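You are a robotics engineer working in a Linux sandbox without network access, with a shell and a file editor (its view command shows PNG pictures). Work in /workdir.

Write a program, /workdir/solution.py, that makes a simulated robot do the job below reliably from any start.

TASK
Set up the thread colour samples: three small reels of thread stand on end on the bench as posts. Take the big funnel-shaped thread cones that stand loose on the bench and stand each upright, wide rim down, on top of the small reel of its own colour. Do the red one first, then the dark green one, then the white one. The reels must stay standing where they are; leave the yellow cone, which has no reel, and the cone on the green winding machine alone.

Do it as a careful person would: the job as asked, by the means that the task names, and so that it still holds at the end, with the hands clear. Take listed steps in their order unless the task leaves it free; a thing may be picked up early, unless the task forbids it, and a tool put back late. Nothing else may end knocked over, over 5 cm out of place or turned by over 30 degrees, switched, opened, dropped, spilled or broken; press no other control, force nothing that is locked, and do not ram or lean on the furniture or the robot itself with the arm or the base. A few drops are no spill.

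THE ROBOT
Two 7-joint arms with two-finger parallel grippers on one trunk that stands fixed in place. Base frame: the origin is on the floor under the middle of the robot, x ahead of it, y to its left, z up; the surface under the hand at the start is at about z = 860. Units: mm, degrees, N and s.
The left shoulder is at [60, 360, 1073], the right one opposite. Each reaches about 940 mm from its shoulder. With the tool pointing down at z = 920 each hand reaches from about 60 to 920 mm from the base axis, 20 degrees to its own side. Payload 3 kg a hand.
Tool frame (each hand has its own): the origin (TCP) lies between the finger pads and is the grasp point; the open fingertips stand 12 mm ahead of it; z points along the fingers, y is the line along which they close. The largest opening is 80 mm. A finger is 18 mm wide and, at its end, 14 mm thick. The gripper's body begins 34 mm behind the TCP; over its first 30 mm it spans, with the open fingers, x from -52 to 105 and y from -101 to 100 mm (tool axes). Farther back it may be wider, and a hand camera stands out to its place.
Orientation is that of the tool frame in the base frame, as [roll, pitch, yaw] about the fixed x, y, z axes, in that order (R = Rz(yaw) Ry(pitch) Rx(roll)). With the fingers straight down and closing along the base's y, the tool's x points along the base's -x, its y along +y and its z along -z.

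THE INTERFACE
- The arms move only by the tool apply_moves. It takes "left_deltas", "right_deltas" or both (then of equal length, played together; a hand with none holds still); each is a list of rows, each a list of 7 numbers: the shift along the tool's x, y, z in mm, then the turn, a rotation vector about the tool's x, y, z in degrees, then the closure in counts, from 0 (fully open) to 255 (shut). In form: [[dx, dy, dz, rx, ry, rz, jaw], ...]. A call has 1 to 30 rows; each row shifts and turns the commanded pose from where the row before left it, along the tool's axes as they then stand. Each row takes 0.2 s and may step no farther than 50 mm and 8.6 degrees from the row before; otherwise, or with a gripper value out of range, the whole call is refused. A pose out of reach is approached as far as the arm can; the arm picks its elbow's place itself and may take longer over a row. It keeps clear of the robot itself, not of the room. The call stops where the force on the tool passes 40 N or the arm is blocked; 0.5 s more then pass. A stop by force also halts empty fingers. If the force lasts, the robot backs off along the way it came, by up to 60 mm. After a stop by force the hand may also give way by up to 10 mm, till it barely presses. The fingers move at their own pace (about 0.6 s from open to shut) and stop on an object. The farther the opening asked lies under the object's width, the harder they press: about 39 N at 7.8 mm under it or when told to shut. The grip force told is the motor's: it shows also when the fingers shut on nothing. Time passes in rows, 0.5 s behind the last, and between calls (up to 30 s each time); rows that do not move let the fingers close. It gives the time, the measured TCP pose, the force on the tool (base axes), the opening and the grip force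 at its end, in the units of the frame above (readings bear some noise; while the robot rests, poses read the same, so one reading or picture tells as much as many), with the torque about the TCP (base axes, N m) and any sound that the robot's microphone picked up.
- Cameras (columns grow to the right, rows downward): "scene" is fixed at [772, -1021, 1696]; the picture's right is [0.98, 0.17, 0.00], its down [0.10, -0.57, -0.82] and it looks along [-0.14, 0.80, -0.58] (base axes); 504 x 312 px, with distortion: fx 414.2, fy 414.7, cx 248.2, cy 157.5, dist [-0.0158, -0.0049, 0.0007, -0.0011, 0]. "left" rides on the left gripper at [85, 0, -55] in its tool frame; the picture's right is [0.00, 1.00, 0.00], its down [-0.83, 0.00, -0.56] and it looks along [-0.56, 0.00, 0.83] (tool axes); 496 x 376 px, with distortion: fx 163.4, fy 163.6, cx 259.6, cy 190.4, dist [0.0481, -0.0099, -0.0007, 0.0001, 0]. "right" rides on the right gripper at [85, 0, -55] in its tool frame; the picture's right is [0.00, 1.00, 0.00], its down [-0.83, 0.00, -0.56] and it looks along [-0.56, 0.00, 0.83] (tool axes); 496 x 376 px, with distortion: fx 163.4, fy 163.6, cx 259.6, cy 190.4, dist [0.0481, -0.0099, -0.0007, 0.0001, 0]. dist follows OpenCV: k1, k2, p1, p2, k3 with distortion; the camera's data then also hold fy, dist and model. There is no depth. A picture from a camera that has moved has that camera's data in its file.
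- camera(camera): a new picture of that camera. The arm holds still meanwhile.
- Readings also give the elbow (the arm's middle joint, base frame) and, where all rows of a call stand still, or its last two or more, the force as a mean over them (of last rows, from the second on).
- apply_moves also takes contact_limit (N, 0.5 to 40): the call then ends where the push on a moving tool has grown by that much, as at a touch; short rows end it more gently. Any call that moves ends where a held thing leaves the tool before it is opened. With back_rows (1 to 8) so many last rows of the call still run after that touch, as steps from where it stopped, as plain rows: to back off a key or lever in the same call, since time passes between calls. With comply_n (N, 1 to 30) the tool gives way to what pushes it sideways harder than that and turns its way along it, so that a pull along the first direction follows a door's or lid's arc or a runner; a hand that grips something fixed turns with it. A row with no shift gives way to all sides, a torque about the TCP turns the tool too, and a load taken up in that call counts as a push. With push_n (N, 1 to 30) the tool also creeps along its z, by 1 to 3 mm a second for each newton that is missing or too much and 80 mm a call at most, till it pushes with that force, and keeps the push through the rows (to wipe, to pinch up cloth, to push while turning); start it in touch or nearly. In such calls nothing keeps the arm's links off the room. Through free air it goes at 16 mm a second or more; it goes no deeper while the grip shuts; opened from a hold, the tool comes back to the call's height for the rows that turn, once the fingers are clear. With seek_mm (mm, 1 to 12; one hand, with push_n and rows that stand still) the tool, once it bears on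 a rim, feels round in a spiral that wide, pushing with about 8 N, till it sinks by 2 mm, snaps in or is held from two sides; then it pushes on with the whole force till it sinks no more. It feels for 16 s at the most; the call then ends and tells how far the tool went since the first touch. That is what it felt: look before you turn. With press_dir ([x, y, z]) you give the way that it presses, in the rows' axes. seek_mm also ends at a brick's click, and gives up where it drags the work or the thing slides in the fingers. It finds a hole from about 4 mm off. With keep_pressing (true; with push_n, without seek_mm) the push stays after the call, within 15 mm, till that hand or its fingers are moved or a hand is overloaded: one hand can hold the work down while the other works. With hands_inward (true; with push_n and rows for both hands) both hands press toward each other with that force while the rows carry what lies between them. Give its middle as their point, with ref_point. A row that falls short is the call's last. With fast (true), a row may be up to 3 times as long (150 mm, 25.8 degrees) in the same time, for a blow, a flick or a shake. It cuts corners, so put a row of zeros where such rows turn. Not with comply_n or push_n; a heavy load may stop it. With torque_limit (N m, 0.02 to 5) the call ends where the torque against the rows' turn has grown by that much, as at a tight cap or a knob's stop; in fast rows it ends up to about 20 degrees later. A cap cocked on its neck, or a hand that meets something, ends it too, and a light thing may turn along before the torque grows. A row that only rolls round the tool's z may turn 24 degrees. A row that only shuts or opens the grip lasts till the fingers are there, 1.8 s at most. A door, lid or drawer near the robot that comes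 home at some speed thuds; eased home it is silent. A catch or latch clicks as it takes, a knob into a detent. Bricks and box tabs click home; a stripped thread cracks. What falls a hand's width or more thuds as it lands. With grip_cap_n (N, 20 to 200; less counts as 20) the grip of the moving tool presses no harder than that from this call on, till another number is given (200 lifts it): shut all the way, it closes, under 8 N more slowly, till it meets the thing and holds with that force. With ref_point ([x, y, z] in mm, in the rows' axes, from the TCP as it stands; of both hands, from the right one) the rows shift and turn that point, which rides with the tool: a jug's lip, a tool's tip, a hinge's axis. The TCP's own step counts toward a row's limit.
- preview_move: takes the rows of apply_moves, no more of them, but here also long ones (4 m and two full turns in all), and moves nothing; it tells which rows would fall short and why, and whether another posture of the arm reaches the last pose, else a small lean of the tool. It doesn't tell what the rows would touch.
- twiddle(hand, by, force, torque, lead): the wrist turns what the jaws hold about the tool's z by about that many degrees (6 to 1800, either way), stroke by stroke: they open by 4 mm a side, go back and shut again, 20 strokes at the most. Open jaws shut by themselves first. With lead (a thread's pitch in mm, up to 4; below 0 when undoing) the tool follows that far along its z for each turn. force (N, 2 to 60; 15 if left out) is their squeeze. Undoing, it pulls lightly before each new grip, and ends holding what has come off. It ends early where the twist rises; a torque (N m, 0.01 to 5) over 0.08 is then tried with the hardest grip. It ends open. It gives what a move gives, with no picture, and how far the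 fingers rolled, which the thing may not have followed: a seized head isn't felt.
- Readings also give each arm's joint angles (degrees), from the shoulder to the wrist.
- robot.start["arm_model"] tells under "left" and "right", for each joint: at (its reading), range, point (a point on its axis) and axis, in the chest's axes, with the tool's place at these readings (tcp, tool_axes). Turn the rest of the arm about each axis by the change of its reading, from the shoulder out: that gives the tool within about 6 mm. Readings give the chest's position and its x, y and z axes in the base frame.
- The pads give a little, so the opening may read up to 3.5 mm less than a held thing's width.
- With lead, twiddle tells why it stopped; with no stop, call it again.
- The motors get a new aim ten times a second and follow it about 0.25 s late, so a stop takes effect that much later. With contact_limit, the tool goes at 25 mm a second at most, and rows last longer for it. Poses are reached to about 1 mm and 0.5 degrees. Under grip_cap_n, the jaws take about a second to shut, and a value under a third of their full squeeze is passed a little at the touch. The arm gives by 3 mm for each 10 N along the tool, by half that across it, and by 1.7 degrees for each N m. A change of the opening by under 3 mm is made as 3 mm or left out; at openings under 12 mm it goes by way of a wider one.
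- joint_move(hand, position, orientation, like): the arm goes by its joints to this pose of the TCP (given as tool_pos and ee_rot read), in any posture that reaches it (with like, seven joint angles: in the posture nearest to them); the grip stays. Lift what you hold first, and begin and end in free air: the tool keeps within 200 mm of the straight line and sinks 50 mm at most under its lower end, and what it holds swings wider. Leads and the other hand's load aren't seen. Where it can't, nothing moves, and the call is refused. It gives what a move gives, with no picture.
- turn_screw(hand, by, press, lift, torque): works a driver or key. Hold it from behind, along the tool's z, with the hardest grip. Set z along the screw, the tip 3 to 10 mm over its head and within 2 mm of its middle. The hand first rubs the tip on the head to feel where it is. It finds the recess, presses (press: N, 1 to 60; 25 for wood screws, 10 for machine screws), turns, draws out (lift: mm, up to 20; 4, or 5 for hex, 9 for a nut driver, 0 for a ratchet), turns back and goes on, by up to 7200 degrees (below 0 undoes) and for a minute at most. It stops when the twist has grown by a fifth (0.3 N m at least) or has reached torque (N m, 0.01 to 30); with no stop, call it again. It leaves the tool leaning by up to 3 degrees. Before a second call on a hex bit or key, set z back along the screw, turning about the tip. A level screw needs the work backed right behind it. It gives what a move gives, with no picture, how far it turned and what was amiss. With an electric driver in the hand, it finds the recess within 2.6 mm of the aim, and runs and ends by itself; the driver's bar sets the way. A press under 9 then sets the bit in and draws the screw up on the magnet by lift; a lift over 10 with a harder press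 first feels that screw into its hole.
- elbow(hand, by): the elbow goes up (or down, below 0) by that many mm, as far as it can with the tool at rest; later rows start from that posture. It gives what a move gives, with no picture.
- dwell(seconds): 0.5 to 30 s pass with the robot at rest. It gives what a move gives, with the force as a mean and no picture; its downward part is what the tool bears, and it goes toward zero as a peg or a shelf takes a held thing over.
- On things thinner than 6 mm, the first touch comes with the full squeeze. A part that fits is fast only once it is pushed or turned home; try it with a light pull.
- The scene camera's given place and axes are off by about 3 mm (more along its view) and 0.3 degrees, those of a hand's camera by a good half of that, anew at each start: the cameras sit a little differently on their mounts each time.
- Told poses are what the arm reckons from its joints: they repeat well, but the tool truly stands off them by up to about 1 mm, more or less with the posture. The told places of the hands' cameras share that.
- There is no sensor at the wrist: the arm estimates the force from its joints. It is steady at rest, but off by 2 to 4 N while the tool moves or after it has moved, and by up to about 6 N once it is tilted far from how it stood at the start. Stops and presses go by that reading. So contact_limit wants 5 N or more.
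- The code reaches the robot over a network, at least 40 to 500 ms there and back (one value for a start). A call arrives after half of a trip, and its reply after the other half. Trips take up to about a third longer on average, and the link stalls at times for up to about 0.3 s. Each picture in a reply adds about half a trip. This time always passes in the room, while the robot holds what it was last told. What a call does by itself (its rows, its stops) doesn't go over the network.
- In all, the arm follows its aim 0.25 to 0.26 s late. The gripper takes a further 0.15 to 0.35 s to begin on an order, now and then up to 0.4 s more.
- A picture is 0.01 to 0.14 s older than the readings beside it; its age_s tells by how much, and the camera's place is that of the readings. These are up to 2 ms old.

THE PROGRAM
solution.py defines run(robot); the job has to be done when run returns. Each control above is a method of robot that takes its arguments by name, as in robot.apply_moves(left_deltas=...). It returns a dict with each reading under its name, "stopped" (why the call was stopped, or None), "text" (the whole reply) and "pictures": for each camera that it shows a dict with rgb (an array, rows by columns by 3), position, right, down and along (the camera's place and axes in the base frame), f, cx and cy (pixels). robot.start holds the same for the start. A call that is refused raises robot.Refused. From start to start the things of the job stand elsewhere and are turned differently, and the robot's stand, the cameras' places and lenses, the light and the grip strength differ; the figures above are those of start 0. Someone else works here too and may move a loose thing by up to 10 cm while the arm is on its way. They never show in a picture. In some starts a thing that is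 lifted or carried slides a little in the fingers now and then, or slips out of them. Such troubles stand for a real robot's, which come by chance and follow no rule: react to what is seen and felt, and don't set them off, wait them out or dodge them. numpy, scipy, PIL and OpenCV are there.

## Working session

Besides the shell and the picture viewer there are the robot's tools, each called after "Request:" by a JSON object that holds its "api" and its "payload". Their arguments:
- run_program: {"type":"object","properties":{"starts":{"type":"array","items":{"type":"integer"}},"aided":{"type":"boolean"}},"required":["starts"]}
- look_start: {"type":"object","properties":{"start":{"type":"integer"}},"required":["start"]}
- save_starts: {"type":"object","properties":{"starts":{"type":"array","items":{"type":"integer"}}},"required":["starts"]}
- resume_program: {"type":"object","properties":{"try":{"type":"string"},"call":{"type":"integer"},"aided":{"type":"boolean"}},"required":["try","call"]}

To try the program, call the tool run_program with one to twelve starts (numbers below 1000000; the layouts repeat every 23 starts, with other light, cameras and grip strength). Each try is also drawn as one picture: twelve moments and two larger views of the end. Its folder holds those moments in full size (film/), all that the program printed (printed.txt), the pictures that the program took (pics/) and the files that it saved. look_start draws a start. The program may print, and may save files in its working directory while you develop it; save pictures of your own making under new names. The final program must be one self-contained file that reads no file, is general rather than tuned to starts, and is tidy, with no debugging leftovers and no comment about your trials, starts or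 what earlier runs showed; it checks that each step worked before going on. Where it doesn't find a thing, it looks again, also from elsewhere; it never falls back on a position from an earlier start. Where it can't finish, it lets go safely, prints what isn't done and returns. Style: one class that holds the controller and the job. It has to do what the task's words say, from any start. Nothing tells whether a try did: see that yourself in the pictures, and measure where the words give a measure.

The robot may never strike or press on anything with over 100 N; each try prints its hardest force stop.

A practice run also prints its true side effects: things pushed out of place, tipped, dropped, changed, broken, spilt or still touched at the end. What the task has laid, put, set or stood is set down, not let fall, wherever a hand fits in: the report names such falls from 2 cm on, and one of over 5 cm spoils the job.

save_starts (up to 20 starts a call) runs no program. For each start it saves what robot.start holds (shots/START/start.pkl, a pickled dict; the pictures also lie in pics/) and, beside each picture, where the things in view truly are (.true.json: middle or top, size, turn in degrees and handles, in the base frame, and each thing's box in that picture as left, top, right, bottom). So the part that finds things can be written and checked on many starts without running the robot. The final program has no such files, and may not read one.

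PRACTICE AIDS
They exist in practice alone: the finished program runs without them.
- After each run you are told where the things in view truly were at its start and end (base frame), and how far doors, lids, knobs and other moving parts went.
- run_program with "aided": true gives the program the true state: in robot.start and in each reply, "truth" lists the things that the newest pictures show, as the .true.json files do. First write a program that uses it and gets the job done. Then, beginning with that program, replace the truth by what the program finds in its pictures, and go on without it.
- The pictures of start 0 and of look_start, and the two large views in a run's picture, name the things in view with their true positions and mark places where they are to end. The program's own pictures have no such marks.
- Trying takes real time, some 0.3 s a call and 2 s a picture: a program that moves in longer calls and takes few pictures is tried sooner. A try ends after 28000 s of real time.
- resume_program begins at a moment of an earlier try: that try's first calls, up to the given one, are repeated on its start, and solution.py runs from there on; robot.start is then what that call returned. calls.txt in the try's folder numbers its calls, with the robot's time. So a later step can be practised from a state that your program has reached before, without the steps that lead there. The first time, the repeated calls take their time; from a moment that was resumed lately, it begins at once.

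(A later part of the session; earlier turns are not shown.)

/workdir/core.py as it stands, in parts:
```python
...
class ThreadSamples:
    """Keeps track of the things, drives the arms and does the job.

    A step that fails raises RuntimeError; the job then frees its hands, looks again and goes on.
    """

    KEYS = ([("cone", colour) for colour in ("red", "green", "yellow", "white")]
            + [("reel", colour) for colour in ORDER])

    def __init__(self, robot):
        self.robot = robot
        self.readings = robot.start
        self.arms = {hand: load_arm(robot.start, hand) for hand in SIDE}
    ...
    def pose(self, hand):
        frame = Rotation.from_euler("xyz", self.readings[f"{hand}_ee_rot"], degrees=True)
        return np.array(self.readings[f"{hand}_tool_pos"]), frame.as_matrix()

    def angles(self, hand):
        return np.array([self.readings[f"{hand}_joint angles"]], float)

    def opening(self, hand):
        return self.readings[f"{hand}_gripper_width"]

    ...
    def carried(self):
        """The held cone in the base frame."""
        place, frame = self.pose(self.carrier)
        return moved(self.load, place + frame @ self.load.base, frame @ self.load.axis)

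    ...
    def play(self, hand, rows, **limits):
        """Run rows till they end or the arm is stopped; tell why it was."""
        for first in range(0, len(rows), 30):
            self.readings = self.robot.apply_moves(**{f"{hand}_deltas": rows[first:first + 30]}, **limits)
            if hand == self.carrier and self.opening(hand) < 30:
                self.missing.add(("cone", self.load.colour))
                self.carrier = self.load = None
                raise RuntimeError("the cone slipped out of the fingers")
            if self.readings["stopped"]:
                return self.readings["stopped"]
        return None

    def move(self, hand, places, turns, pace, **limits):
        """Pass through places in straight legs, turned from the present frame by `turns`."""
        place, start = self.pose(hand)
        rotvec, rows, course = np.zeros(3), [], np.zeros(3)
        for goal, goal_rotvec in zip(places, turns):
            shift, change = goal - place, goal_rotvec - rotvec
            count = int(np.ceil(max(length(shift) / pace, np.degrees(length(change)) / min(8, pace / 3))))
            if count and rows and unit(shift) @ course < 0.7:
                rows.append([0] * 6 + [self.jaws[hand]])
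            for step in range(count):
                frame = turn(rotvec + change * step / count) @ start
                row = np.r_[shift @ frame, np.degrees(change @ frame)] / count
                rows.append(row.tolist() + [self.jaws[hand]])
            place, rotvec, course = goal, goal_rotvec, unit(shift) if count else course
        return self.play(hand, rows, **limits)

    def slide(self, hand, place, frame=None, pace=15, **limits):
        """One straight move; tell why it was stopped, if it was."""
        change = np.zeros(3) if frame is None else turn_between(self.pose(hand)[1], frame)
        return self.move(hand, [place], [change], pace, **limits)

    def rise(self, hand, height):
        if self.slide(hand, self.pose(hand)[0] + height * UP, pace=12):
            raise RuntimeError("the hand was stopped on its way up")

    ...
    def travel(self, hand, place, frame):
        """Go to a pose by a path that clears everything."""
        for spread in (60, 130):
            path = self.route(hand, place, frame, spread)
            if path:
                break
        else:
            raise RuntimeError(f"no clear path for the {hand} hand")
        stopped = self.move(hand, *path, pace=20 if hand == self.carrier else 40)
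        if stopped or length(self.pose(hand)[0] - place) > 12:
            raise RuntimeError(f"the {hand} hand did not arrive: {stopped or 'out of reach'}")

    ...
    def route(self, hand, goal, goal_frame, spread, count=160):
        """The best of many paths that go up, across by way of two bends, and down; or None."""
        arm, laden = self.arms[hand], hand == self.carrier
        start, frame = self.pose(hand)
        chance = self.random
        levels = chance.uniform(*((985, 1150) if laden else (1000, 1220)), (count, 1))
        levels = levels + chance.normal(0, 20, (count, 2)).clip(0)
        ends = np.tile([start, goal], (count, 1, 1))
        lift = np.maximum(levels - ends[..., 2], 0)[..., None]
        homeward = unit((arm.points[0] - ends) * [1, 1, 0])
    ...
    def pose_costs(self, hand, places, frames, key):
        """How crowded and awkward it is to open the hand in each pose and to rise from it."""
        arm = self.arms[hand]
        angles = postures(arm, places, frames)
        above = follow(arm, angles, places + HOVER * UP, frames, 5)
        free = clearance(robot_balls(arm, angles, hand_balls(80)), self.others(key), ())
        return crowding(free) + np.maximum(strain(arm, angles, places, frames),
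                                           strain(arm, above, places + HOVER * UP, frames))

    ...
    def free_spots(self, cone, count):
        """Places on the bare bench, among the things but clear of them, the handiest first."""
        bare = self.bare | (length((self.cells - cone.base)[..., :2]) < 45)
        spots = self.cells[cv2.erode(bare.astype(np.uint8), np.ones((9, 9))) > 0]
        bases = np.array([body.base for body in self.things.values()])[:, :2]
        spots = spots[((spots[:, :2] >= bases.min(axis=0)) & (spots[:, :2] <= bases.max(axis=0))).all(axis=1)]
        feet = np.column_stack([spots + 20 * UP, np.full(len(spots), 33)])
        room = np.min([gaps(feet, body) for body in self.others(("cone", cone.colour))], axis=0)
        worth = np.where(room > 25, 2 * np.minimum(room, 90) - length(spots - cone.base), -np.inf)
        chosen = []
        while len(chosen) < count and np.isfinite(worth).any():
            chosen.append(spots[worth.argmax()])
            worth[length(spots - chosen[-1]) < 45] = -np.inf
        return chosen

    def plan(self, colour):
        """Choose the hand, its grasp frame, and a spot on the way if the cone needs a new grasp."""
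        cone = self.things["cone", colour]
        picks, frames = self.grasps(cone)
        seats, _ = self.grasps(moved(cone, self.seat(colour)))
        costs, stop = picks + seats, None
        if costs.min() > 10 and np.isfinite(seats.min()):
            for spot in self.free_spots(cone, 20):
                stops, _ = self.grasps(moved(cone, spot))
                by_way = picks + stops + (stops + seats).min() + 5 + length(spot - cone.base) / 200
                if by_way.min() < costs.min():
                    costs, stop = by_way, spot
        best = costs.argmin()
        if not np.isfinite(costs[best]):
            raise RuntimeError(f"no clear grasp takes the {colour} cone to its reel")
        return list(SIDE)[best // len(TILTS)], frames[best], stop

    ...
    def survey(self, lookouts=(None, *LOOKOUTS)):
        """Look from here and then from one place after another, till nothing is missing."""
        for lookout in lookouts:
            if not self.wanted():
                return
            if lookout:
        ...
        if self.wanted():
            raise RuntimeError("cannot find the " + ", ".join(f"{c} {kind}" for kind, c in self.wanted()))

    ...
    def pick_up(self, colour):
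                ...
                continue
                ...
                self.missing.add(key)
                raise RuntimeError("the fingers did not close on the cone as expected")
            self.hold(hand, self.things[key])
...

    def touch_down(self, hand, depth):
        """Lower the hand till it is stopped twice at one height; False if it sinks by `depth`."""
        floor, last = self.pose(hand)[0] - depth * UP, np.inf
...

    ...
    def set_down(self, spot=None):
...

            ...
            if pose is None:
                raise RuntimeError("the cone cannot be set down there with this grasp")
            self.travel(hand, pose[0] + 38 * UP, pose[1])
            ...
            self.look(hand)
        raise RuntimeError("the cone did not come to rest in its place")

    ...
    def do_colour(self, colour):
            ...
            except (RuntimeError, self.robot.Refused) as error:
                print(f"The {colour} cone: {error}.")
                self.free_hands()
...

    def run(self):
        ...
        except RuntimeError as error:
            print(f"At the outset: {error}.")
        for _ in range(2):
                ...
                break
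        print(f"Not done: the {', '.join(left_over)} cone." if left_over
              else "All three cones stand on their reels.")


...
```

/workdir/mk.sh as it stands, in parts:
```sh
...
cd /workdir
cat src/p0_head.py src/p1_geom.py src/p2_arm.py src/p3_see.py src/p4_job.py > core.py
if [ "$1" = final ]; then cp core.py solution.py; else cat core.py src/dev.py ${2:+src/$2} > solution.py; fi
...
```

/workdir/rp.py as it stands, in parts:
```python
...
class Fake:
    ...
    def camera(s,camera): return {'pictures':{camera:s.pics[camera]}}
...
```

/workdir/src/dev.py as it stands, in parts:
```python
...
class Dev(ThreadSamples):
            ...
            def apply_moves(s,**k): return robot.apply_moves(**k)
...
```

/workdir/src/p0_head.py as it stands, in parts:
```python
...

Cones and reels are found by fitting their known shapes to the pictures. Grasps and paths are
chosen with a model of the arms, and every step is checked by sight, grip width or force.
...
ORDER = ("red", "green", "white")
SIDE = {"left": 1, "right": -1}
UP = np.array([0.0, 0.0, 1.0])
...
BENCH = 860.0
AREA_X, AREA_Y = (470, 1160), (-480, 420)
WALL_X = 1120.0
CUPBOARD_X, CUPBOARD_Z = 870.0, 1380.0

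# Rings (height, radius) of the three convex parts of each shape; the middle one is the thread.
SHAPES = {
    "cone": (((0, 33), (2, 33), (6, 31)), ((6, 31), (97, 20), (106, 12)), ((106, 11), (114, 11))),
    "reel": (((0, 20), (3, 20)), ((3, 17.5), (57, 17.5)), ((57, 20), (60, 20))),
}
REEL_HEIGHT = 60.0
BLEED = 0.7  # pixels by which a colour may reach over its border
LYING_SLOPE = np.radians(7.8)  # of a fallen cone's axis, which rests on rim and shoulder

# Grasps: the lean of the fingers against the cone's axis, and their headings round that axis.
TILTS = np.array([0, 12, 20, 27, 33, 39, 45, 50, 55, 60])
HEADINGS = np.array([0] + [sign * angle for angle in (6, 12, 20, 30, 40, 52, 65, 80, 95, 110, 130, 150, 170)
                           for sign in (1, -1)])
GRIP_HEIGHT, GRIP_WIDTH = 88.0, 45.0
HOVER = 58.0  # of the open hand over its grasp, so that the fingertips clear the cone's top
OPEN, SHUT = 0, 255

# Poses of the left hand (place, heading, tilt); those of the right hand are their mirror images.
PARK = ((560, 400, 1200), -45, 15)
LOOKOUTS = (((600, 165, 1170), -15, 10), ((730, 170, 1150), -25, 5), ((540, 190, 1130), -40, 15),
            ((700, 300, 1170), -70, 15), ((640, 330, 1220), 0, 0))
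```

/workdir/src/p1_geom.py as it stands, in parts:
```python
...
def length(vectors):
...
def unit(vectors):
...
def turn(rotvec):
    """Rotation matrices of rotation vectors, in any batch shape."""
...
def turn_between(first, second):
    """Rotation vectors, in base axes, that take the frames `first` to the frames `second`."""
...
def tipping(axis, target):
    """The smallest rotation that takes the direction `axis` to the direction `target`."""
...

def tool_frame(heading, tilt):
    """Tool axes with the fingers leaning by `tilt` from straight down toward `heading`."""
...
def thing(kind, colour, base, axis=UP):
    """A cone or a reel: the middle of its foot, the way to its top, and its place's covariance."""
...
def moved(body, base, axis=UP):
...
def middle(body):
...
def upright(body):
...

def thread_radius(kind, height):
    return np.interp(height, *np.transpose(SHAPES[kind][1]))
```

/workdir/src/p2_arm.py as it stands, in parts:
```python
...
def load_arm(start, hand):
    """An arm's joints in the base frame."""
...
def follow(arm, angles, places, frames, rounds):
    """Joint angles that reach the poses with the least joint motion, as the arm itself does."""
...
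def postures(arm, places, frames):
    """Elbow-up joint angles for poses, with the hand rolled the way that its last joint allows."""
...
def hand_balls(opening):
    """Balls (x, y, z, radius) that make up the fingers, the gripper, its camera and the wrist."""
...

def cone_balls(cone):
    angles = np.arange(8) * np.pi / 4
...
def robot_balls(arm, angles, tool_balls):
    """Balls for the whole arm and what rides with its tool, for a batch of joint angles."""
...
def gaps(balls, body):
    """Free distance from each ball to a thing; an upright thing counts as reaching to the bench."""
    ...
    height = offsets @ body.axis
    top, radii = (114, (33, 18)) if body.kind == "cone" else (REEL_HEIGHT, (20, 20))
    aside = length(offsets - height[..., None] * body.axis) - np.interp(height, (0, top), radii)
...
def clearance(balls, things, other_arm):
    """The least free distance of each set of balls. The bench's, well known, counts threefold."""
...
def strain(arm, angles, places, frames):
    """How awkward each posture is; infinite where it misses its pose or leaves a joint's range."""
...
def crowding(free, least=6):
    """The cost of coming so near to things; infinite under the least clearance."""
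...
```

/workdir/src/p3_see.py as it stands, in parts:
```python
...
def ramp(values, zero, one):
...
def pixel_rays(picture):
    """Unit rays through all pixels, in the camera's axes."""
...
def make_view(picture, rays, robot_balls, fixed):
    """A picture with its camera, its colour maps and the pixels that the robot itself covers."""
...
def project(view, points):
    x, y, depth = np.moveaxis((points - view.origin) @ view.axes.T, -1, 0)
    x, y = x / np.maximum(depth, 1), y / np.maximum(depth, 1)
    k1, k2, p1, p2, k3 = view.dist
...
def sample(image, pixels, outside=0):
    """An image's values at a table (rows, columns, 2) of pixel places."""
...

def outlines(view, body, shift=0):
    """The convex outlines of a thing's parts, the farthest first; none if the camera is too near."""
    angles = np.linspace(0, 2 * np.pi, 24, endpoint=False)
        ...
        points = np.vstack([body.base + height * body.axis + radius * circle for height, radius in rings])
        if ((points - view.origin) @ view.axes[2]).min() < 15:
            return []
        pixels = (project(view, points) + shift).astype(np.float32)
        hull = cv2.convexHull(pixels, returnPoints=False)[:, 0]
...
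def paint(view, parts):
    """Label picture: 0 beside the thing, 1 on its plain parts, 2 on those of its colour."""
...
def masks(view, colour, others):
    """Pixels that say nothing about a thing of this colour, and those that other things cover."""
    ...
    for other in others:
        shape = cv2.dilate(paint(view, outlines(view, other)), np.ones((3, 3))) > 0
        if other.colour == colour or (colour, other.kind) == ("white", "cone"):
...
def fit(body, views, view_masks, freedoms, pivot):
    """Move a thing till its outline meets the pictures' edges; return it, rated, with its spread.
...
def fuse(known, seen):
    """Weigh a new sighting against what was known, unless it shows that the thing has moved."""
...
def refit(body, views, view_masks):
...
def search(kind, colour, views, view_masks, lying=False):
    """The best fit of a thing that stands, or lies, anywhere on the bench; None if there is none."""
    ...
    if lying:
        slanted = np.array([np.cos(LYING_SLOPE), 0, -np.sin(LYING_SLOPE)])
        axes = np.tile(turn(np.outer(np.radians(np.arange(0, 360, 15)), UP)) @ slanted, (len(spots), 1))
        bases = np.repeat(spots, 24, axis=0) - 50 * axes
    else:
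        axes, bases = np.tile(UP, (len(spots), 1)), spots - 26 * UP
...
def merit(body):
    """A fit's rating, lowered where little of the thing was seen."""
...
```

```bash
cd /workdir && python3 - <<'EOF'
p='src/p0_head.py'; s=open(p).read()
old=s[s.index('# Rings (height'):s.index('# Poses of the left hand')]
new='''# Rings (height, radius) of the three convex parts of each shape; the middle one is the thread.
SHAPES = {
    "cone": (((0, 33), (2, 33), (6, 31)), ((6, 31), (97, 20.5), (106, 12)), ((106, 11), (114, 11))),
    "reel": (((0, 20), (4.5, 20)), ((4.5, 17), (56, 17)), ((56, 20), (60, 20))),
}
CONE_HEIGHT, REEL_HEIGHT = 114.0, 60.0
TAPER = 0.285  # by how much a cone gets narrower with each mm of height
LYING_SLOPE = np.radians(7.8)  # of a fallen cone's axis, which rests on rim and shoulder
LYING_FOOT = 32.0  # height of the middle of a fallen cone's foot
BLEED = 0.7  # pixels by which a colour may reach over its border

# Grasps: the fingers' lean against the cone's axis, their height on it, how far they stay short
# of it, and the hand's roll. The first are for standing cones; fallen ones may need the others.
GRASPS = np.array([(tilt, 88, 0, 0) for tilt in (0, 12, 20, 27, 33, 39, 45, 50, 55, 60)]
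                  + [(tilt, height, 3, roll) for roll in (0, 180) for tilt, height in
                     ((52, 88), (62, 88), (72, 88), (85, 88), (100, 88), (115, 92), (85, 64), (98, 64))]
                  + [(90, 42, 6, roll) for roll in (0, 180)], float)
PLAIN_GRASPS = 10
HEADINGS = np.array([0] + [sign * angle for angle in (6, 12, 20, 30, 40, 52, 65, 80, 95, 110, 130, 150, 170)
                           for sign in (1, -1)])
OPEN, SHUT = 0, 255
CAMERAS = ("left", "right", "scene")

'''
s=s.replace(old,new); open(p,'w').write(s)

p='src/p1_geom.py'; s=open(p).read()
s=s.replace('''def thread_radius''','''def lying_axes(headings):
    """Axes of fallen cones whose tops point toward these headings."""
    slanted = np.array([np.cos(LYING_SLOPE), 0, -np.sin(LYING_SLOPE)])
    return turn(np.outer(np.radians(headings), UP)) @ slanted


def thread_radius''')
s=s.replace('''def tool_frame(''','''def heading_of(direction):
    return np.degrees(np.arctan2(direction[..., 1], direction[..., 0]))


def tool_frame(''')
open(p,'w').write(s)

p='src/p2_arm.py'; s=open(p).read()
s=s.replace('top, radii = (114, (33, 18))','top, radii = (CONE_HEIGHT, (33, 18))')
s=s.replace('''def cone_balls(''','''def headroom(places, frames):
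    """How far the open hand has to rise to clear the cone between its fingers, and any beside it."""
    balls = hand_balls(80)
    lowest = places[..., 2] + (frames[..., 2, :] @ balls[:, :3].T - balls[:, 3]).min(axis=-1)
    return np.maximum(58, BENCH + CONE_HEIGHT + 12 - lowest)


def cone_balls(''')
open(p,'w').write(s)

p='src/p3_see.py'; s=open(p).read()
s=s.replace('''    x, y = x / np.maximum(depth, 1), y / np.maximum(depth, 1)''','''    x, y = x / np.maximum(depth, 5), y / np.maximum(depth, 5)''')
s=s.replace('''def outlines(view, body, shift=0):
    """The convex outlines of a thing's parts, the farthest first; none if the camera is too near."""''','''def outlines(view, body, shift=0, whole=True):
    """The convex outlines of a thing's parts, the farthest first.

    Of a thing that reaches behind the camera there are rough ones, or none if `whole` is asked.
    """''')
s=s.replace('''        if ((points - view.origin) @ view.axes[2]).min() < 15:
            return []
''','''        ahead = (points - view.origin) @ view.axes[2] > 15
        if whole and not ahead.all():
            return []
        if not ahead.any():
            continue
''')
s=s.replace("paint(view, outlines(view, other)), np.ones((3, 3)))","paint(view, outlines(view, other, whole=False)), np.ones((5, 5)))")
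s=s.replace('''        slanted = np.array([np.cos(LYING_SLOPE), 0, -np.sin(LYING_SLOPE)])
        axes = np.tile(turn(np.outer(np.radians(np.arange(0, 360, 15)), UP)) @ slanted, (len(spots), 1))
        bases = np.repeat(spots, 24, axis=0) - 50 * axes
''','''        axes = np.tile(lying_axes(np.arange(0, 360, 15)), (len(spots), 1))
        bases = np.repeat(spots, 24, axis=0) - 50 * axes
        bases[:, 2] = BENCH + LYING_FOOT
''')
open(p,'w').write(s)
EOF
cat > src/p4_job.py <<'EOF'


# --------------------------------------------------------------------------------------- job

class ThreadSamples:
    """Keeps track of the things, drives the arms and does the job.

    A step that fails raises RuntimeError; the job then frees its hands, looks again and goes on.
    """

    KEYS = ([("cone", colour) for colour in ("red", "green", "yellow", "white")]
            + [("reel", colour) for colour in ORDER])

    def __init__(self, robot):
        self.robot = robot
        self.failures = (RuntimeError, robot.Refused)
        self.readings = robot.start
        self.arms = {hand: load_arm(robot.start, hand) for hand in SIDE}
        self.rays = {name: pixel_rays(picture) for name, picture in robot.start["pictures"].items()}
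        self.random = np.random.default_rng(0)
        self.jaws = dict.fromkeys(SIDE, OPEN)
        self.things = {}  # where each (kind, colour) was last seen at rest
        self.missing = set(self.KEYS)
        self.seated = set()  # colours whose cone was set down well on its reel
        self.carrier = None  # the hand that holds a cone
        self.grasped = self.load = None  # that cone in the tool's axes, as taken and as last seen
        self.shunned = np.zeros((len(SIDE), len(GRASPS)))  # added costs of grasps that failed
        self.cells = np.mgrid[AREA_X[0]:AREA_X[1]:10, AREA_Y[0]:AREA_Y[1]:10, BENCH:BENCH + 1].T[0]
        self.bare = np.zeros(self.cells.shape[:2], bool)  # cells seen to be bare bench

    # ------------------------------------------------------------------------------ readings

    def pose(self, hand):
        frame = Rotation.from_euler("xyz", self.readings[f"{hand}_ee_rot"], degrees=True)
        return np.array(self.readings[f"{hand}_tool_pos"]), frame.as_matrix()

    def angles(self, hand):
        return np.array([self.readings[f"{hand}_joint angles"]], float)

    def opening(self, hand):
        return self.readings[f"{hand}_gripper_width"]

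    def balls(self, hand):
        return robot_balls(self.arms[hand], self.angles(hand), hand_balls(self.opening(hand)))[0]

    def in_tool(self, hand, cone):
        """A cone in the tool's axes, with the opening at which it is held so."""
        place, frame = self.pose(hand)
        load = moved(cone, (cone.base - place) @ frame, cone.axis @ frame)
        load.opening = self.opening(hand)
        return load

    def slid(self, load):
        """How far the held cone has slid since then: the fingers close along its taper."""
        return (load.opening - self.opening(self.carrier)) / TAPER

    def carried(self, load=None):
        """The held cone in the base frame."""
        load = load or self.load
        place, frame = self.pose(self.carrier)
        return moved(load, place + frame @ (load.base - self.slid(load) * load.axis), frame @ load.axis)

    def others(self, key):
        return [body for other, body in self.things.items() if other != key]

    @staticmethod
    def other_hand(hand):
        return "right" if hand == "left" else "left"

    # -------------------------------------------------------------------------------- moving

    def play(self, hand, rows, **limits):
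        """Run rows till they end or the arm is stopped; tell why it was."""
        for first in range(0, len(rows), 30):
            self.readings = self.robot.apply_moves(**{f"{hand}_deltas": rows[first:first + 30]}, **limits)
            if hand == self.carrier and self.opening(hand) < 30:
                self.missing.add(("cone", self.load.colour))
                self.carrier = None
                raise RuntimeError("the cone slipped out of the fingers")
            if self.readings["stopped"]:
                return self.readings["stopped"]
        return None

    def move(self, hand, places, turns, pace, **limits):
        """Pass through places in straight legs, turned from the present frame by `turns`."""
        place, start = self.pose(hand)
        rotvec, rows, course = np.zeros(3), [], np.zeros(3)
        for goal, goal_rotvec in zip(places, turns):
            shift, change = goal - place, goal_rotvec - rotvec
            count = int(np.ceil(max(length(shift) / pace, np.degrees(length(change)) / min(8, pace / 3))))
            if count and rows and unit(shift) @ course < 0.7:
                rows.append([0] * 6 + [self.jaws[hand]])
            for step in range(count):
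                frame = turn(rotvec + change * step / count) @ start
                row = np.r_[shift @ frame, np.degrees(change @ frame)] / count
                rows.append(row.tolist() + [self.jaws[hand]])
            place, rotvec, course = goal, goal_rotvec, unit(shift) if count else course
        return self.play(hand, rows, **limits)

    def slide(self, hand, place, frame=None, pace=15, **limits):
        """One straight move; tell why it was stopped, if it was."""
        change = np.zeros(3) if frame is None else turn_between(self.pose(hand)[1], frame)
        return self.move(hand, [place], [change], pace, **limits)

    def rise(self, hand, height=None):
        """Go straight up, by default till the open hand is clear of the cones."""
        place, frame = self.pose(hand)
        if self.slide(hand, place + (height or headroom(place, frame)) * UP, pace=12):
            raise RuntimeError("the hand was stopped on its way up")

    def set_jaws(self, hand, closure):
        self.jaws[hand] = closure
        self.play(hand, [[0] * 6 + [closure]])

    def travel(self, hand, place, frame):
        """Go to a pose by a path that clears everything."""
        for spread in (60, 130, 200):
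            path = self.route(hand, place, frame, spread)
            if path:
                break
        else:
            raise RuntimeError(f"no clear path for the {hand} hand")
        stopped = self.move(hand, *path, pace=25 if hand == self.carrier else 40)
        if stopped or length(self.pose(hand)[0] - place) > 12:
            raise RuntimeError(f"the {hand} hand did not arrive: {stopped or 'out of reach'}")

    def station(self, hand, pose):
        """Go to a pose that is given for the left hand, and there undo any twist of the shoulder."""
        (x, y, z), heading, tilt = pose
        place, frame = np.array([x, SIDE[hand] * y, z], float), tool_frame(SIDE[hand] * heading, tilt)
        if length(self.pose(hand)[0] - place) > 15:
            self.travel(hand, place, frame)
        easy = postures(self.arms[hand], place[None], frame[None])[0]
        if abs(self.angles(hand)[0, 2] - easy[2]) > 35:
            self.readings = self.robot.joint_move(hand=hand, position=place.tolist(), like=easy.tolist(),
                                                  orientation=self.readings[f"{hand}_ee_rot"])

    def stand_back(self, pose):
        """Take the empty hands to a station, first the one that is farther across."""
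        for hand in sorted(SIDE, key=lambda hand: SIDE[hand] * self.pose(hand)[0][1]):
            try:
                if hand != self.carrier:
                    self.station(hand, pose)
            except self.failures as error:
                print(f"The hand stays where it is: {error}.")

    # ------------------------------------------------------------------------------ planning

    def route(self, hand, goal, goal_frame, spread, count=200):
        """The best of many paths that go up, across by way of two bends, and down; or None."""
        arm, laden = self.arms[hand], hand == self.carrier
        start, frame = self.pose(hand)
        chance = self.random
        levels = 975 + 200 * chance.random((count, 1)) ** 2 if laden else chance.uniform(1000, 1220, (count, 1))
        levels = levels + chance.normal(0, 20, (count, 2)).clip(0)
        ends = np.tile([start, goal], (count, 1, 1))
        lift = np.maximum(levels - ends[..., 2], 0)[..., None]
        homeward = unit((arm.points[0] - ends) * [1, 1, 0])
        tops = ends + lift * (UP + chance.choice([0, 0, 0.5, 1], (count, 2, 1)) * homeward)
        bends = np.array([[0.7, 0.3], [0.3, 0.7]]) @ tops
        bends[..., 2] = np.where(chance.random((count, 1)) < 0.6, levels, bends[..., 2])
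        bends[..., :2] += chance.normal(0, spread, (count, 2, 2)) * chance.choice([0, 0.5, 1], (count, 1, 1))
        keys = np.concatenate([ends[:, :1], tops[:, :1], bends, tops[:, 1:], ends[:, 1:]], 1)
        progress = np.array([0, 0, 0.3, 0.7, 1, 1])
        rotvecs = np.tile(turn_between(frame, goal_frame), (count, 1))
        if length(rotvecs[0]) > 1.2:
            rotvecs[::2] -= 2 * np.pi * unit(rotvecs[0])

        tool = hand_balls(self.opening(hand))
        if laden:
            load = self.in_tool(hand, self.carried())
            tool = np.vstack([tool, cone_balls(load)])
        things, idle = list(self.things.values()), self.balls(self.other_hand(hand))
        idle = idle[idle[:, 3] > 18]
        angles = np.repeat(self.angles(hand), count, axis=0)
        at_start = clearance(robot_balls(arm, angles[:1], tool), things, idle)[0]
        cost, places, share = np.zeros(count), keys[:, 0], 0
        for leg, steps in enumerate((5, 8, 10, 8, 5)):
            for part in np.arange(1, steps + 1) / steps:
                last_places, last_share = places, share
                places = keys[:, leg] + part * (keys[:, leg + 1] - keys[:, leg])
                share = progress[leg] + part * (progress[leg + 1] - progress[leg])
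                frames = turn(share * rotvecs) @ frame
                angles = follow(arm, angles, places, frames, 3)
                free = clearance(robot_balls(arm, angles, tool), things, idle)
                toll = 1 + 0.3 * strain(arm, angles, places, frames) + crowding(free, min(6, at_start - 1))
                if laden:
                    toll += self.drop_risk(places + frames @ load.base)
                cost += toll * (length(places - last_places) + 80 * (share - last_share) * length(rotvecs) + 0.1)
        best = cost.argmin()
        return (keys[best, 1:], np.outer(progress[1:], rotvecs[best])) if np.isfinite(cost[best]) else None

    def drop_risk(self, bases):
        """The harm that a cone would do if it fell from here: high up, or over other things."""
        risk = (bases[:, 2] - BENCH) / 50
        for body in self.things.values():
            risk += 4 * ramp(length((bases - middle(body))[:, :2]), 110, 55)
        return risk

    def pose_costs(self, hand, places, frames, key):
        """How crowded and awkward it is to open the hand in each pose and to rise from it."""
        arm = self.arms[hand]
        angles = postures(arm, places, frames)
        free = clearance(robot_balls(arm, angles, hand_balls(80)), self.others(key), ())
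        above = places + np.outer(headroom(places, frames), UP)
        return crowding(free) + np.maximum(strain(arm, angles, places, frames),
                                           strain(arm, follow(arm, angles, above, frames, 5), above, frames))

    def swings(self, hand, cone):
        """Headings that a hand may take round a cone's axis, with what they cost."""
        if upright(cone):
            return heading_of(cone.base - self.arms[hand].points[0]) + HEADINGS, (HEADINGS / 90) ** 2
        return heading_of(cone.axis) + HEADINGS[:5], (HEADINGS[:5] / 8) ** 2

    def grasp_costs(self, cone, count):
        """For each hand and each of the first grasps, the least cost on this cone and its heading."""
        costs, headings = np.full((2, *self.shunned.shape), np.inf)
        for side, hand in enumerate(SIDE):
            swings, tolls = self.swings(hand, cone)
            places, frames = grasp_pose(cone, GRASPS[:count, None], swings)
            table = self.pose_costs(hand, places.reshape(-1, 3), frames.reshape(-1, 3, 3),
                                    ("cone", cone.colour)).reshape(count, -1) + tolls
            costs[side, :count] = table.min(axis=1) + ((GRASPS[:count, 0] - 20) / 35) ** 2
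            headings[side, :count] = swings[table.argmin(axis=1)]
        return costs, headings

    def seat(self, colour):
        """The cone as it is to stand: on its reel, a little away from a very close neighbour."""
        foot = self.things["reel", colour].base + REEL_HEIGHT * UP
        for body in self.things.values():
            if body.colour != colour and body.base[2] > BENCH + 45:
                away = (foot - body.base) * [1, 1, 0]
                foot = foot + unit(away) * np.clip(79 - length(away), 0, 3)
        return thing("cone", colour, foot)

    def free_spots(self, cone, count):
        """Places on the bare bench, among the things but clear of them, the handiest first."""
        bare = self.bare | (length((self.cells - middle(cone))[..., :2]) < 45)
        spots = self.cells[cv2.erode(bare.astype(np.uint8), np.ones((9, 9))) > 0]
        spots = spots[((spots[:, :2] >= WORK_AREA[0]) & (spots[:, :2] <= WORK_AREA[1])).all(axis=1)]
        feet = np.column_stack([spots + 20 * UP, np.full(len(spots), 33)])
        room = np.min([gaps(feet, body) for body in self.others(("cone", cone.colour))], axis=0)
        worth = np.where(room > 25, 2 * np.minimum(room, 90) - length(spots - middle(cone)), -np.inf)
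        chosen = []
        while len(chosen) < count and np.isfinite(worth).any():
            chosen.append(spots[worth.argmax()])
            worth[length(spots - chosen[-1]) < 45] = -np.inf
        return chosen

    def plan(self, cone, goal):
        """Choose a hand, a grasp and its heading, and where to go: the goal, or a change of grasp."""
        count = PLAIN_GRASPS if upright(cone) else len(GRASPS)
        picks, headings = self.grasp_costs(cone, count)
        picks += self.shunned
        onward, _ = self.grasp_costs(goal, count)
        stops = np.full(onward.shape, goal)
        spots = self.free_spots(cone, 20)
        standing = [moved(cone, spot) for spot in spots]
        lying = [moved(cone, spot + LYING_FOOT * UP - 50 * axis * [1, 1, 0], axis)
                 for spot in spots[:8] for axis in lying_axes(heading_of(cone.axis) + np.array([0, -50, 50]))]
        for options, bearable in ((standing, 10), ([] if upright(cone) else lying, 30)):
            if (picks + onward).min() < bearable or np.isinf(picks.min()):
                break
            known = onward.copy()
            for stop in options:
                there, _ = self.grasp_costs(stop, count)
                by_way = there + (there + known).min() + 5 + length(stop.base - cone.base) / 200
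                stops[by_way < onward] = stop
                onward = np.minimum(onward, by_way)
        if np.isinf((picks + onward).min()):
            raise RuntimeError(f"no clear grasp takes the {cone.colour} cone where it belongs")
        best = np.unravel_index((picks + onward).argmin(), picks.shape)
        return Record(hand=list(SIDE)[best[0]], index=best, heading=headings[best], stop=stops[best])

    def release_pose(self, goal):
        """The best tool pose in which the held cone rests as `goal` does; None if there is none."""
        hand, cone = self.carrier, self.carried()
        load, frame = self.in_tool(hand, cone), self.pose(hand)[1]
        righted = tipping(cone.axis, UP) @ frame
        rolled = np.sign(load.axis[0]) if abs(load.axis[0]) > 0.5 else -1
        heading = heading_of(np.cross(righted[:, 1], UP) * -rolled)
        swings, costs = self.swings(hand, goal)
        frames = tipping(UP, goal.axis) @ turn(np.outer(np.radians(swings - heading), UP)) @ righted
        places = goal.base - frames @ load.base
        costs = costs + self.pose_costs(hand, places, frames, ("cone", cone.colour))
        costs += length(turn_between(frame, frames))
        best = costs.argmin()
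        return (places[best], frames[best]) if np.isfinite(costs[best]) else None

    # ------------------------------------------------------------------------------- looking

    def take_views(self, cameras):
        balls = np.vstack([self.balls(hand) for hand in SIDE])
        balls[:, 3] += np.where(balls[:, 3] > 30, 8, 1)
        views = []
        for name in cameras:
            picture = self.robot.camera(camera=name)["pictures"][name]
            views.append(make_view(picture, self.rays[name], balls, name not in SIDE))
        return [view for view in views if view]

    def update(self, cameras):
        """Bring all things up to date from new pictures."""
        views = self.take_views(cameras)
        if not views:
            return
        for view in views:
            self.bare |= sample(view.maps["wood"] * ~view.covered, project(view, self.cells)) > 0.6
        if self.carrier:
            self.find_load(views)
        for key in sorted(self.KEYS, key=lambda key: key in self.missing):
            if not (self.carrier and key == ("cone", self.load.colour)):
                self.find(key, views)

    def look(self, *cameras):
        """Look, with all cameras if a thing seems gone; tell whether all is as it was."""
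        things, missing = dict(self.things), set(self.missing)
        self.update(cameras)
        if self.missing - missing and cameras != CAMERAS:
            self.update(CAMERAS)
        return not self.missing - missing and all(
            key in things and length(body.base - things[key].base) < 10 for key, body in self.things.items())

    def find(self, key, views):
        """Check one thing against the views, and search for it unless it is plainly in its place."""
        kind, colour = key
        others = [body for other, body in self.things.items() if other != key and other not in self.missing]
        others += [self.carried()] if self.carrier else []
        view_masks = [masks(view, colour, others) for view in views]
        doubtful = False
        if key in self.things:
            seen = refit(self.things[key], views, view_masks)
            if seen.support < 0.5:
                if key not in self.missing:
                    return
            elif seen.rating > 0.75:
                self.things[key] = fuse(self.things[key], seen)
                self.missing.discard(key)
                return
            elif seen.rating < 0.42:
                self.missing.add(key)
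            else:
                doubtful = key not in self.missing
        fits = [search(kind, colour, views, view_masks)]
        if kind == "cone" and not (fits[0] and fits[0].rating > 0.9):
            fits.append(search(kind, colour, views, view_masks, lying=True))
        if kind == "cone" and ("reel", colour) in self.things:
            fits.append(refit(self.seat(colour), views, view_masks))
        best = max(filter(None, fits), key=merit, default=None)
        if best and best.rating > (0.85 if doubtful else 0.72) and best.support > 0.9:
            self.things[key] = best
            self.missing.discard(key)

    def find_load(self, views):
        """Measure how the cone sits between the fingers; one that was taken lying may have swung."""
        cone = self.carried(self.grasped)
        place, frame = self.pose(self.carrier)
        closing, still, play = frame[:, 1], np.zeros(3), self.grasped.play
        across = np.cross(closing, cone.axis)
        freedoms = [np.r_[(1 + 15 * play) * across, still], np.r_[0.5 * closing, still],
                    np.r_[2 * cone.axis, still], np.r_[still, play * closing], np.r_[still, 0.01 * across]]
        view_masks = [masks(view, cone.colour, self.others(("cone", cone.colour))) for view in views]
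        best = fit(cone, views, view_masks, freedoms, place)
        if best.rating < 0.85:
            for rotation in turn(np.outer(np.radians([-60, -45, -32, -20, -10, 10, 20, 32, 45, 60]), closing)):
                seed = moved(cone, place + rotation @ (cone.base - place), rotation @ cone.axis)
                other = fit(seed, views, view_masks, freedoms, place)
                best = other if merit(other) > merit(best) + 0.05 else best
        if best.rating > 0.6 and best.support > 0.1:
            self.load = self.in_tool(self.carrier, best)

    def survey(self, colours, lookouts=(None, *LOOKOUTS)):
        """Look from one place after another, till the things of these colours are all found."""
        def wanted():
            return sorted(f"{colour} {kind}" for kind, colour in self.missing if colour in colours)

        for lookout in lookouts:
            if not wanted():
                return
            if lookout:
                self.stand_back(lookout)
            self.look(*CAMERAS)
        if wanted():
            raise RuntimeError("cannot find the " + " and the ".join(wanted()))

    # -------------------------------------------------------------------------------- the job

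    def off_seat(self, colour):
        """How far the cone is seen to stand from the middle of its reel's top."""
        if ("cone", colour) in self.missing or not {("cone", colour), ("reel", colour)} <= set(self.things):
            return np.inf
        return length(self.things["cone", colour].base - self.things["reel", colour].base - REEL_HEIGHT * UP)

    def is_done(self, colour):
        return colour in self.seated and self.off_seat(colour) < 13

    def reach_for(self, key, step):
        """Bring the open fingers round the cone; False if anything has moved meanwhile."""
        hand, planned = step.hand, self.things[key]

        def grip():
            cone = self.things[key]
            veer = 0 if upright(cone) else heading_of(cone.axis) - heading_of(planned.axis)
            return grasp_pose(cone, GRASPS[step.index[1]], step.heading + veer)

        self.station(self.other_hand(hand), PARK)
        place, frame = grip()
        self.travel(hand, place + headroom(place, frame) * UP, frame)
        if not self.look(hand):
            return False
        place, frame = grip()
        stopped = (self.slide(hand, place + 45 * UP, frame)
                   or self.slide(hand, place, frame, pace=5, contact_limit=8))
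        if stopped or not self.look(hand):
            self.shunned[step.index] += 4 * bool(stopped)
            self.rise(hand)
            self.look(*CAMERAS)
            return False
        if length(self.pose(hand)[0] - grip()[0]) > 2:
            self.slide(hand, *grip())
        return True

    def pick_up(self, colour):
        """Take the cone and lift it; return how it is to rest if it needs a new grasp on the way."""
        key = "cone", colour
        for _ in range(4):
            self.survey([colour])
            seat = self.seat(colour)
            step = self.plan(self.things[key], seat)
            if self.reach_for(key, step):
                break
        else:
            raise RuntimeError("the hand did not get round the cone")
        hand = step.hand
        self.seated.discard(colour)
        self.set_jaws(hand, SHUT)
        if abs(self.opening(hand) - (69.5 - TAPER * GRASPS[step.index[1], 1])) > 6:
            self.shunned[step.index] += 4
            raise RuntimeError("the fingers did not close on the cone as expected")
        cone = self.things.pop(key)
        load = self.in_tool(hand, cone)
        load.base[1], load.axis = 0, unit(load.axis * [1, 0, 1])
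        load.play = 0.02 if upright(cone) else 0.2
        self.carrier, self.grasped, self.load = hand, load, load
        self.rise(hand, 25)
        if self.slid(load) > 12:
            self.lower()
            raise RuntimeError("the cone slid too far in the fingers")
        if not upright(cone):
            self.look(hand, "scene")
        return None if step.stop is seat else step.stop

    def touch_down(self, hand, depth):
        """Lower the hand till it is stopped twice at one height; False if it sinks by `depth`."""
        floor, last = self.pose(hand)[0] - depth * UP, np.inf
        for _ in range(6):
            if not self.slide(hand, floor, pace=1.5, contact_limit=5):
                break
            height = self.pose(hand)[0][2]
            if last - height < 1.5:
                return True
            last = height
        return False

    def let_go(self):
        """Open the fingers round the cone where it rests, rise clear of it and look at it."""
        hand, cone = self.carrier, self.carried()
        if upright(cone):
            level, axis = REEL_HEIGHT * (cone.base[2] > BENCH + REEL_HEIGHT / 2), UP
        else:
            level, axis = LYING_FOOT, lying_axes(heading_of(cone.axis))[0]
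        self.things["cone", cone.colour] = moved(cone, [*cone.base[:2], BENCH + level], axis)
        self.carrier = None
        self.set_jaws(hand, OPEN)
        self.rise(hand)
        self.look(hand)

    def lower(self):
        """Set the held cone down just where it is."""
        self.touch_down(self.carrier, self.carried().base[2] - BENCH + 15)
        self.let_go()

    def set_down(self, stop=None):
        """Stand the held cone on its reel, or make it rest on the bench as `stop` does."""
        hand, colour = self.carrier, self.load.colour

        def goal():
            return stop or self.seat(colour)

        def in_line(offset, angle):
            cone = self.carried()
            return (length((cone.base - goal().base)[:2]) < offset
                    and cone.axis @ goal().axis > np.cos(np.radians(angle)))

        for _ in range(5):
            self.survey([] if stop else [colour])
            pose = self.release_pose(goal())
            if pose is None:
                raise RuntimeError("the cone cannot be set down there with this grasp")
            self.travel(hand, pose[0] + 25 * UP, pose[1])
            if not (self.look(hand, "scene") and in_line(12, 8)):
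                continue
            cone, (place, frame) = self.carried(), self.pose(hand)
            righting = tipping(cone.axis, goal().axis)
            self.slide(hand, goal().base + 10 * UP + righting @ (place - cone.base), righting @ frame, pace=6)
            if self.touch_down(hand, 24) and self.look(hand) and in_line(7, 7):
                if abs(self.carried().base[2] - goal().base[2]) < 12:
                    self.let_go()
                    if self.off_seat(colour) < 8:
                        self.seated.add(colour)
                    return
            self.rise(hand, max(5, goal().base[2] + 25 - self.carried().base[2]))
            self.look(hand)
        raise RuntimeError("the cone did not come to rest in its place")

    def put_back(self):
        """Put the held cone on a free spot of the bench, standing if the grasp allows."""
        cone = self.carried()
        spots = self.free_spots(cone, 20)
        stops = [moved(cone, spot) for spot in spots]
        stops += [moved(cone, spot + LYING_FOOT * UP - 50 * axis * [1, 1, 0], axis)
                  for spot in spots[:8] for axis in lying_axes(np.arange(0, 360, 60))]
        stop = next(filter(self.release_pose, stops), None)
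        if stop:
            self.set_down(stop)

    def free_hands(self):
        """After a failed step: put a held cone down, open the hands and lift them."""
        for way in (self.put_back, self.lower):
            try:
                if self.carrier:
                    way()
            except self.failures as error:
                print(f"While putting the cone down: {error}.")
        for hand in SIDE:
            if self.jaws[hand] != OPEN:
                self.set_jaws(hand, OPEN)
            place = self.pose(hand)[0]
            if place[2] < 1080:
                self.slide(hand, np.r_[place[:2], 1090], pace=12)

    def work_on(self, colour):
        """Take a cone one stage nearer to its seat; after a failure, free the hands and look."""
        try:
            self.set_down(self.pick_up(colour))
        except self.failures as error:
            print(f"The {colour} cone: {error}.")
            self.free_hands()
            self.look(*CAMERAS)

    def left_over(self):
        return [colour for colour in ORDER if not self.is_done(colour)]

    def run(self):
        try:
            self.survey((*ORDER, "yellow"), LOOKOUTS)
        except RuntimeError as error:
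            print(f"At the outset: {error}.")
        tries = dict.fromkeys(ORDER, 10)
        while self.left_over() and tries[self.left_over()[0]]:
            colour = self.left_over()[0]
            tries[colour] -= 1
            self.work_on(colour)
            if not (self.left_over() and tries[colour]):
                self.stand_back(LOOKOUTS[0])
                self.look(*CAMERAS)
        if self.left_over():
            print("Not done: " + ", ".join(f"the {colour} cone" for colour in self.left_over()) + ".")
        else:
            print("All three cones stand on their reels.")


def run(robot):
    ThreadSamples(robot).run()
EOF
python3 - <<'EOF'
p='/workdir/src/p2_arm.py'; s=open(p).read()
s=s.replace('''def headroom(''','''def grasp_pose(cone, grasp, heading):
    """Tool places and frames for grasps on a cone, at headings round its axis."""
    tilt, height, short, roll = np.moveaxis(grasp, -1, 0)
    rolling = turn(np.multiply.outer(np.radians(roll), UP))
    frame = tipping(UP, cone.axis) @ tool_frame(heading, tilt) @ rolling
    return cone.base + height[..., None] * cone.axis - short[..., None] * frame[..., 2], frame


def headroom(''')
open(p,'w').write(s)
p='/workdir/src/p0_head.py'; s=open(p).read()
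s=s.replace('''WALL_X = 1120.0''','''WORK_AREA = ((540, -230), (900, 170))  # corners of the stretch where a cone may be put down
WALL_X = 1120.0''')
open(p,'w').write(s)
EOF
cat fe0.py | head -40; python3 - <<'EOF'
import json,glob,pickle
import numpy as np
np.set_printoptions(suppress=True,precision=1)
print(glob.glob('/workdir/shots/0/*'),glob.glob('/workdir/shots/0/pics/*'))
d=pickle.load(open('/workdir/shots/0/start.pkl','rb')); print(d['arm_model']['left']['range'])
EOF
```

```text
import sys,pickle,json,time
for f in ('p0_head','p1_geom','p2_arm','p3_see'): exec(open(f'src/{f}.py').read())
np.set_printoptions(precision=1,suppress=True,linewidth=200)
def table(arm,cone,things):
    r=cone.base-arm.points[0]; h0=np.degrees(np.arctan2(r[1],r[0]))
    T,H=np.meshgrid(TILTS,HEADINGS+h0,indexing='ij')
    frames=tool_frame(H.ravel(),T.ravel()); places=np.tile(cone.base+GRIP_HEIGHT*UP,(len(frames),1))
    q=postures(arm,places,frames); free=clearance(robot_balls(arm,q,hand_balls(80)),things,[])
    q2=follow(arm,q,places+HOVER*UP,frames,6)
    cost=(np.maximum(strain(arm,q,places,frames),strain(arm,q2,places+HOVER*UP,frames))+crowding(free)).reshape(T.shape)
    j=cost.argmin(1); i=np.arange(len(TILTS))
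    return cost[i,j],HEADINGS[j],free.reshape(T.shape)[i,j],q.reshape(*T.shape,7)[i,j]
for s in range(23):
    d=pickle.load(open(f'shots/{s}/start.pkl','rb')); arms={h:load_arm(d,h) for h in SIDE}
    th=json.load(open(f'shots/{s}/pics/000_scene.true.json'))['things']
    T=[thing(('cone','reel')[i%2],ORDER[i//2],[*th[i]['centre'][:2],860]) for i in range(6)]
    B=np.vstack([robot_balls(arms[h],np.array([d[h+'_joint angles']]),hand_balls(80))[0] for h in SIDE])
    views=[make_view(p,pixel_rays(p),B,n=='scene') for n,p in d['pictures'].items()]
    y=search('cone','yellow',views,[masks(v,'yellow',T) for v in views]); T.append(y)
    out=[];t0=time.time()
    for k in range(3):
        cone,reel=T[2*k],T[2*k+1]; goal=moved(cone,reel.base+60*UP); rest=[t for t in T if t is not cone]
        best=(np.inf,'none')
        for h in SIDE:
            a=table(arms[h],cone,rest); b=table(arms[h],goal,rest); c=a[0]+b[0]+((TILTS-20)/25)**2; i=c.argmin()
            if c[i]<best[0]: best=(c[i],f'{h[0]} t{TILTS[i]} h{a[1][i]},{b[1][i]} f{a[2][i]:.0f},{b[2][i]:.0f} q4 {a[3][i][3]:.0f},{b[3][i][3]:.0f}')
        out.append(f'{best[0]:4.1f} {best[1]:36s}'); T[2*k]=goal
    print(f'{s:2d}',' | '.join(out),y.base[:2],f'{time.time()-t0:.1f}s')
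['/workdir/shots/0/start.pkl', '/workdir/shots/0/pics'] ['/workdir/shots/0/pics/000_scene.png', '/workdir/shots/0/pics/000_left.json', '/workdir/shots/0/pics/000_left.png', '/workdir/shots/0/pics/000_scene.json', '/workdir/shots/0/pics/000_scene.true.json', '/workdir/shots/0/pics/000_right.true.json', '/workdir/shots/0/pics/000_right.png', '/workdir/shots/0/pics/000_left.true.json', '/workdir/shots/0/pics/000_right.json']
[[-164.0, 164.0], [-99.0, 99.0], [-164.0, 164.0], [6.0, 174.0], [-164.0, 164.0], [-33.0, 179.0], [-209.0, 119.0]]
```

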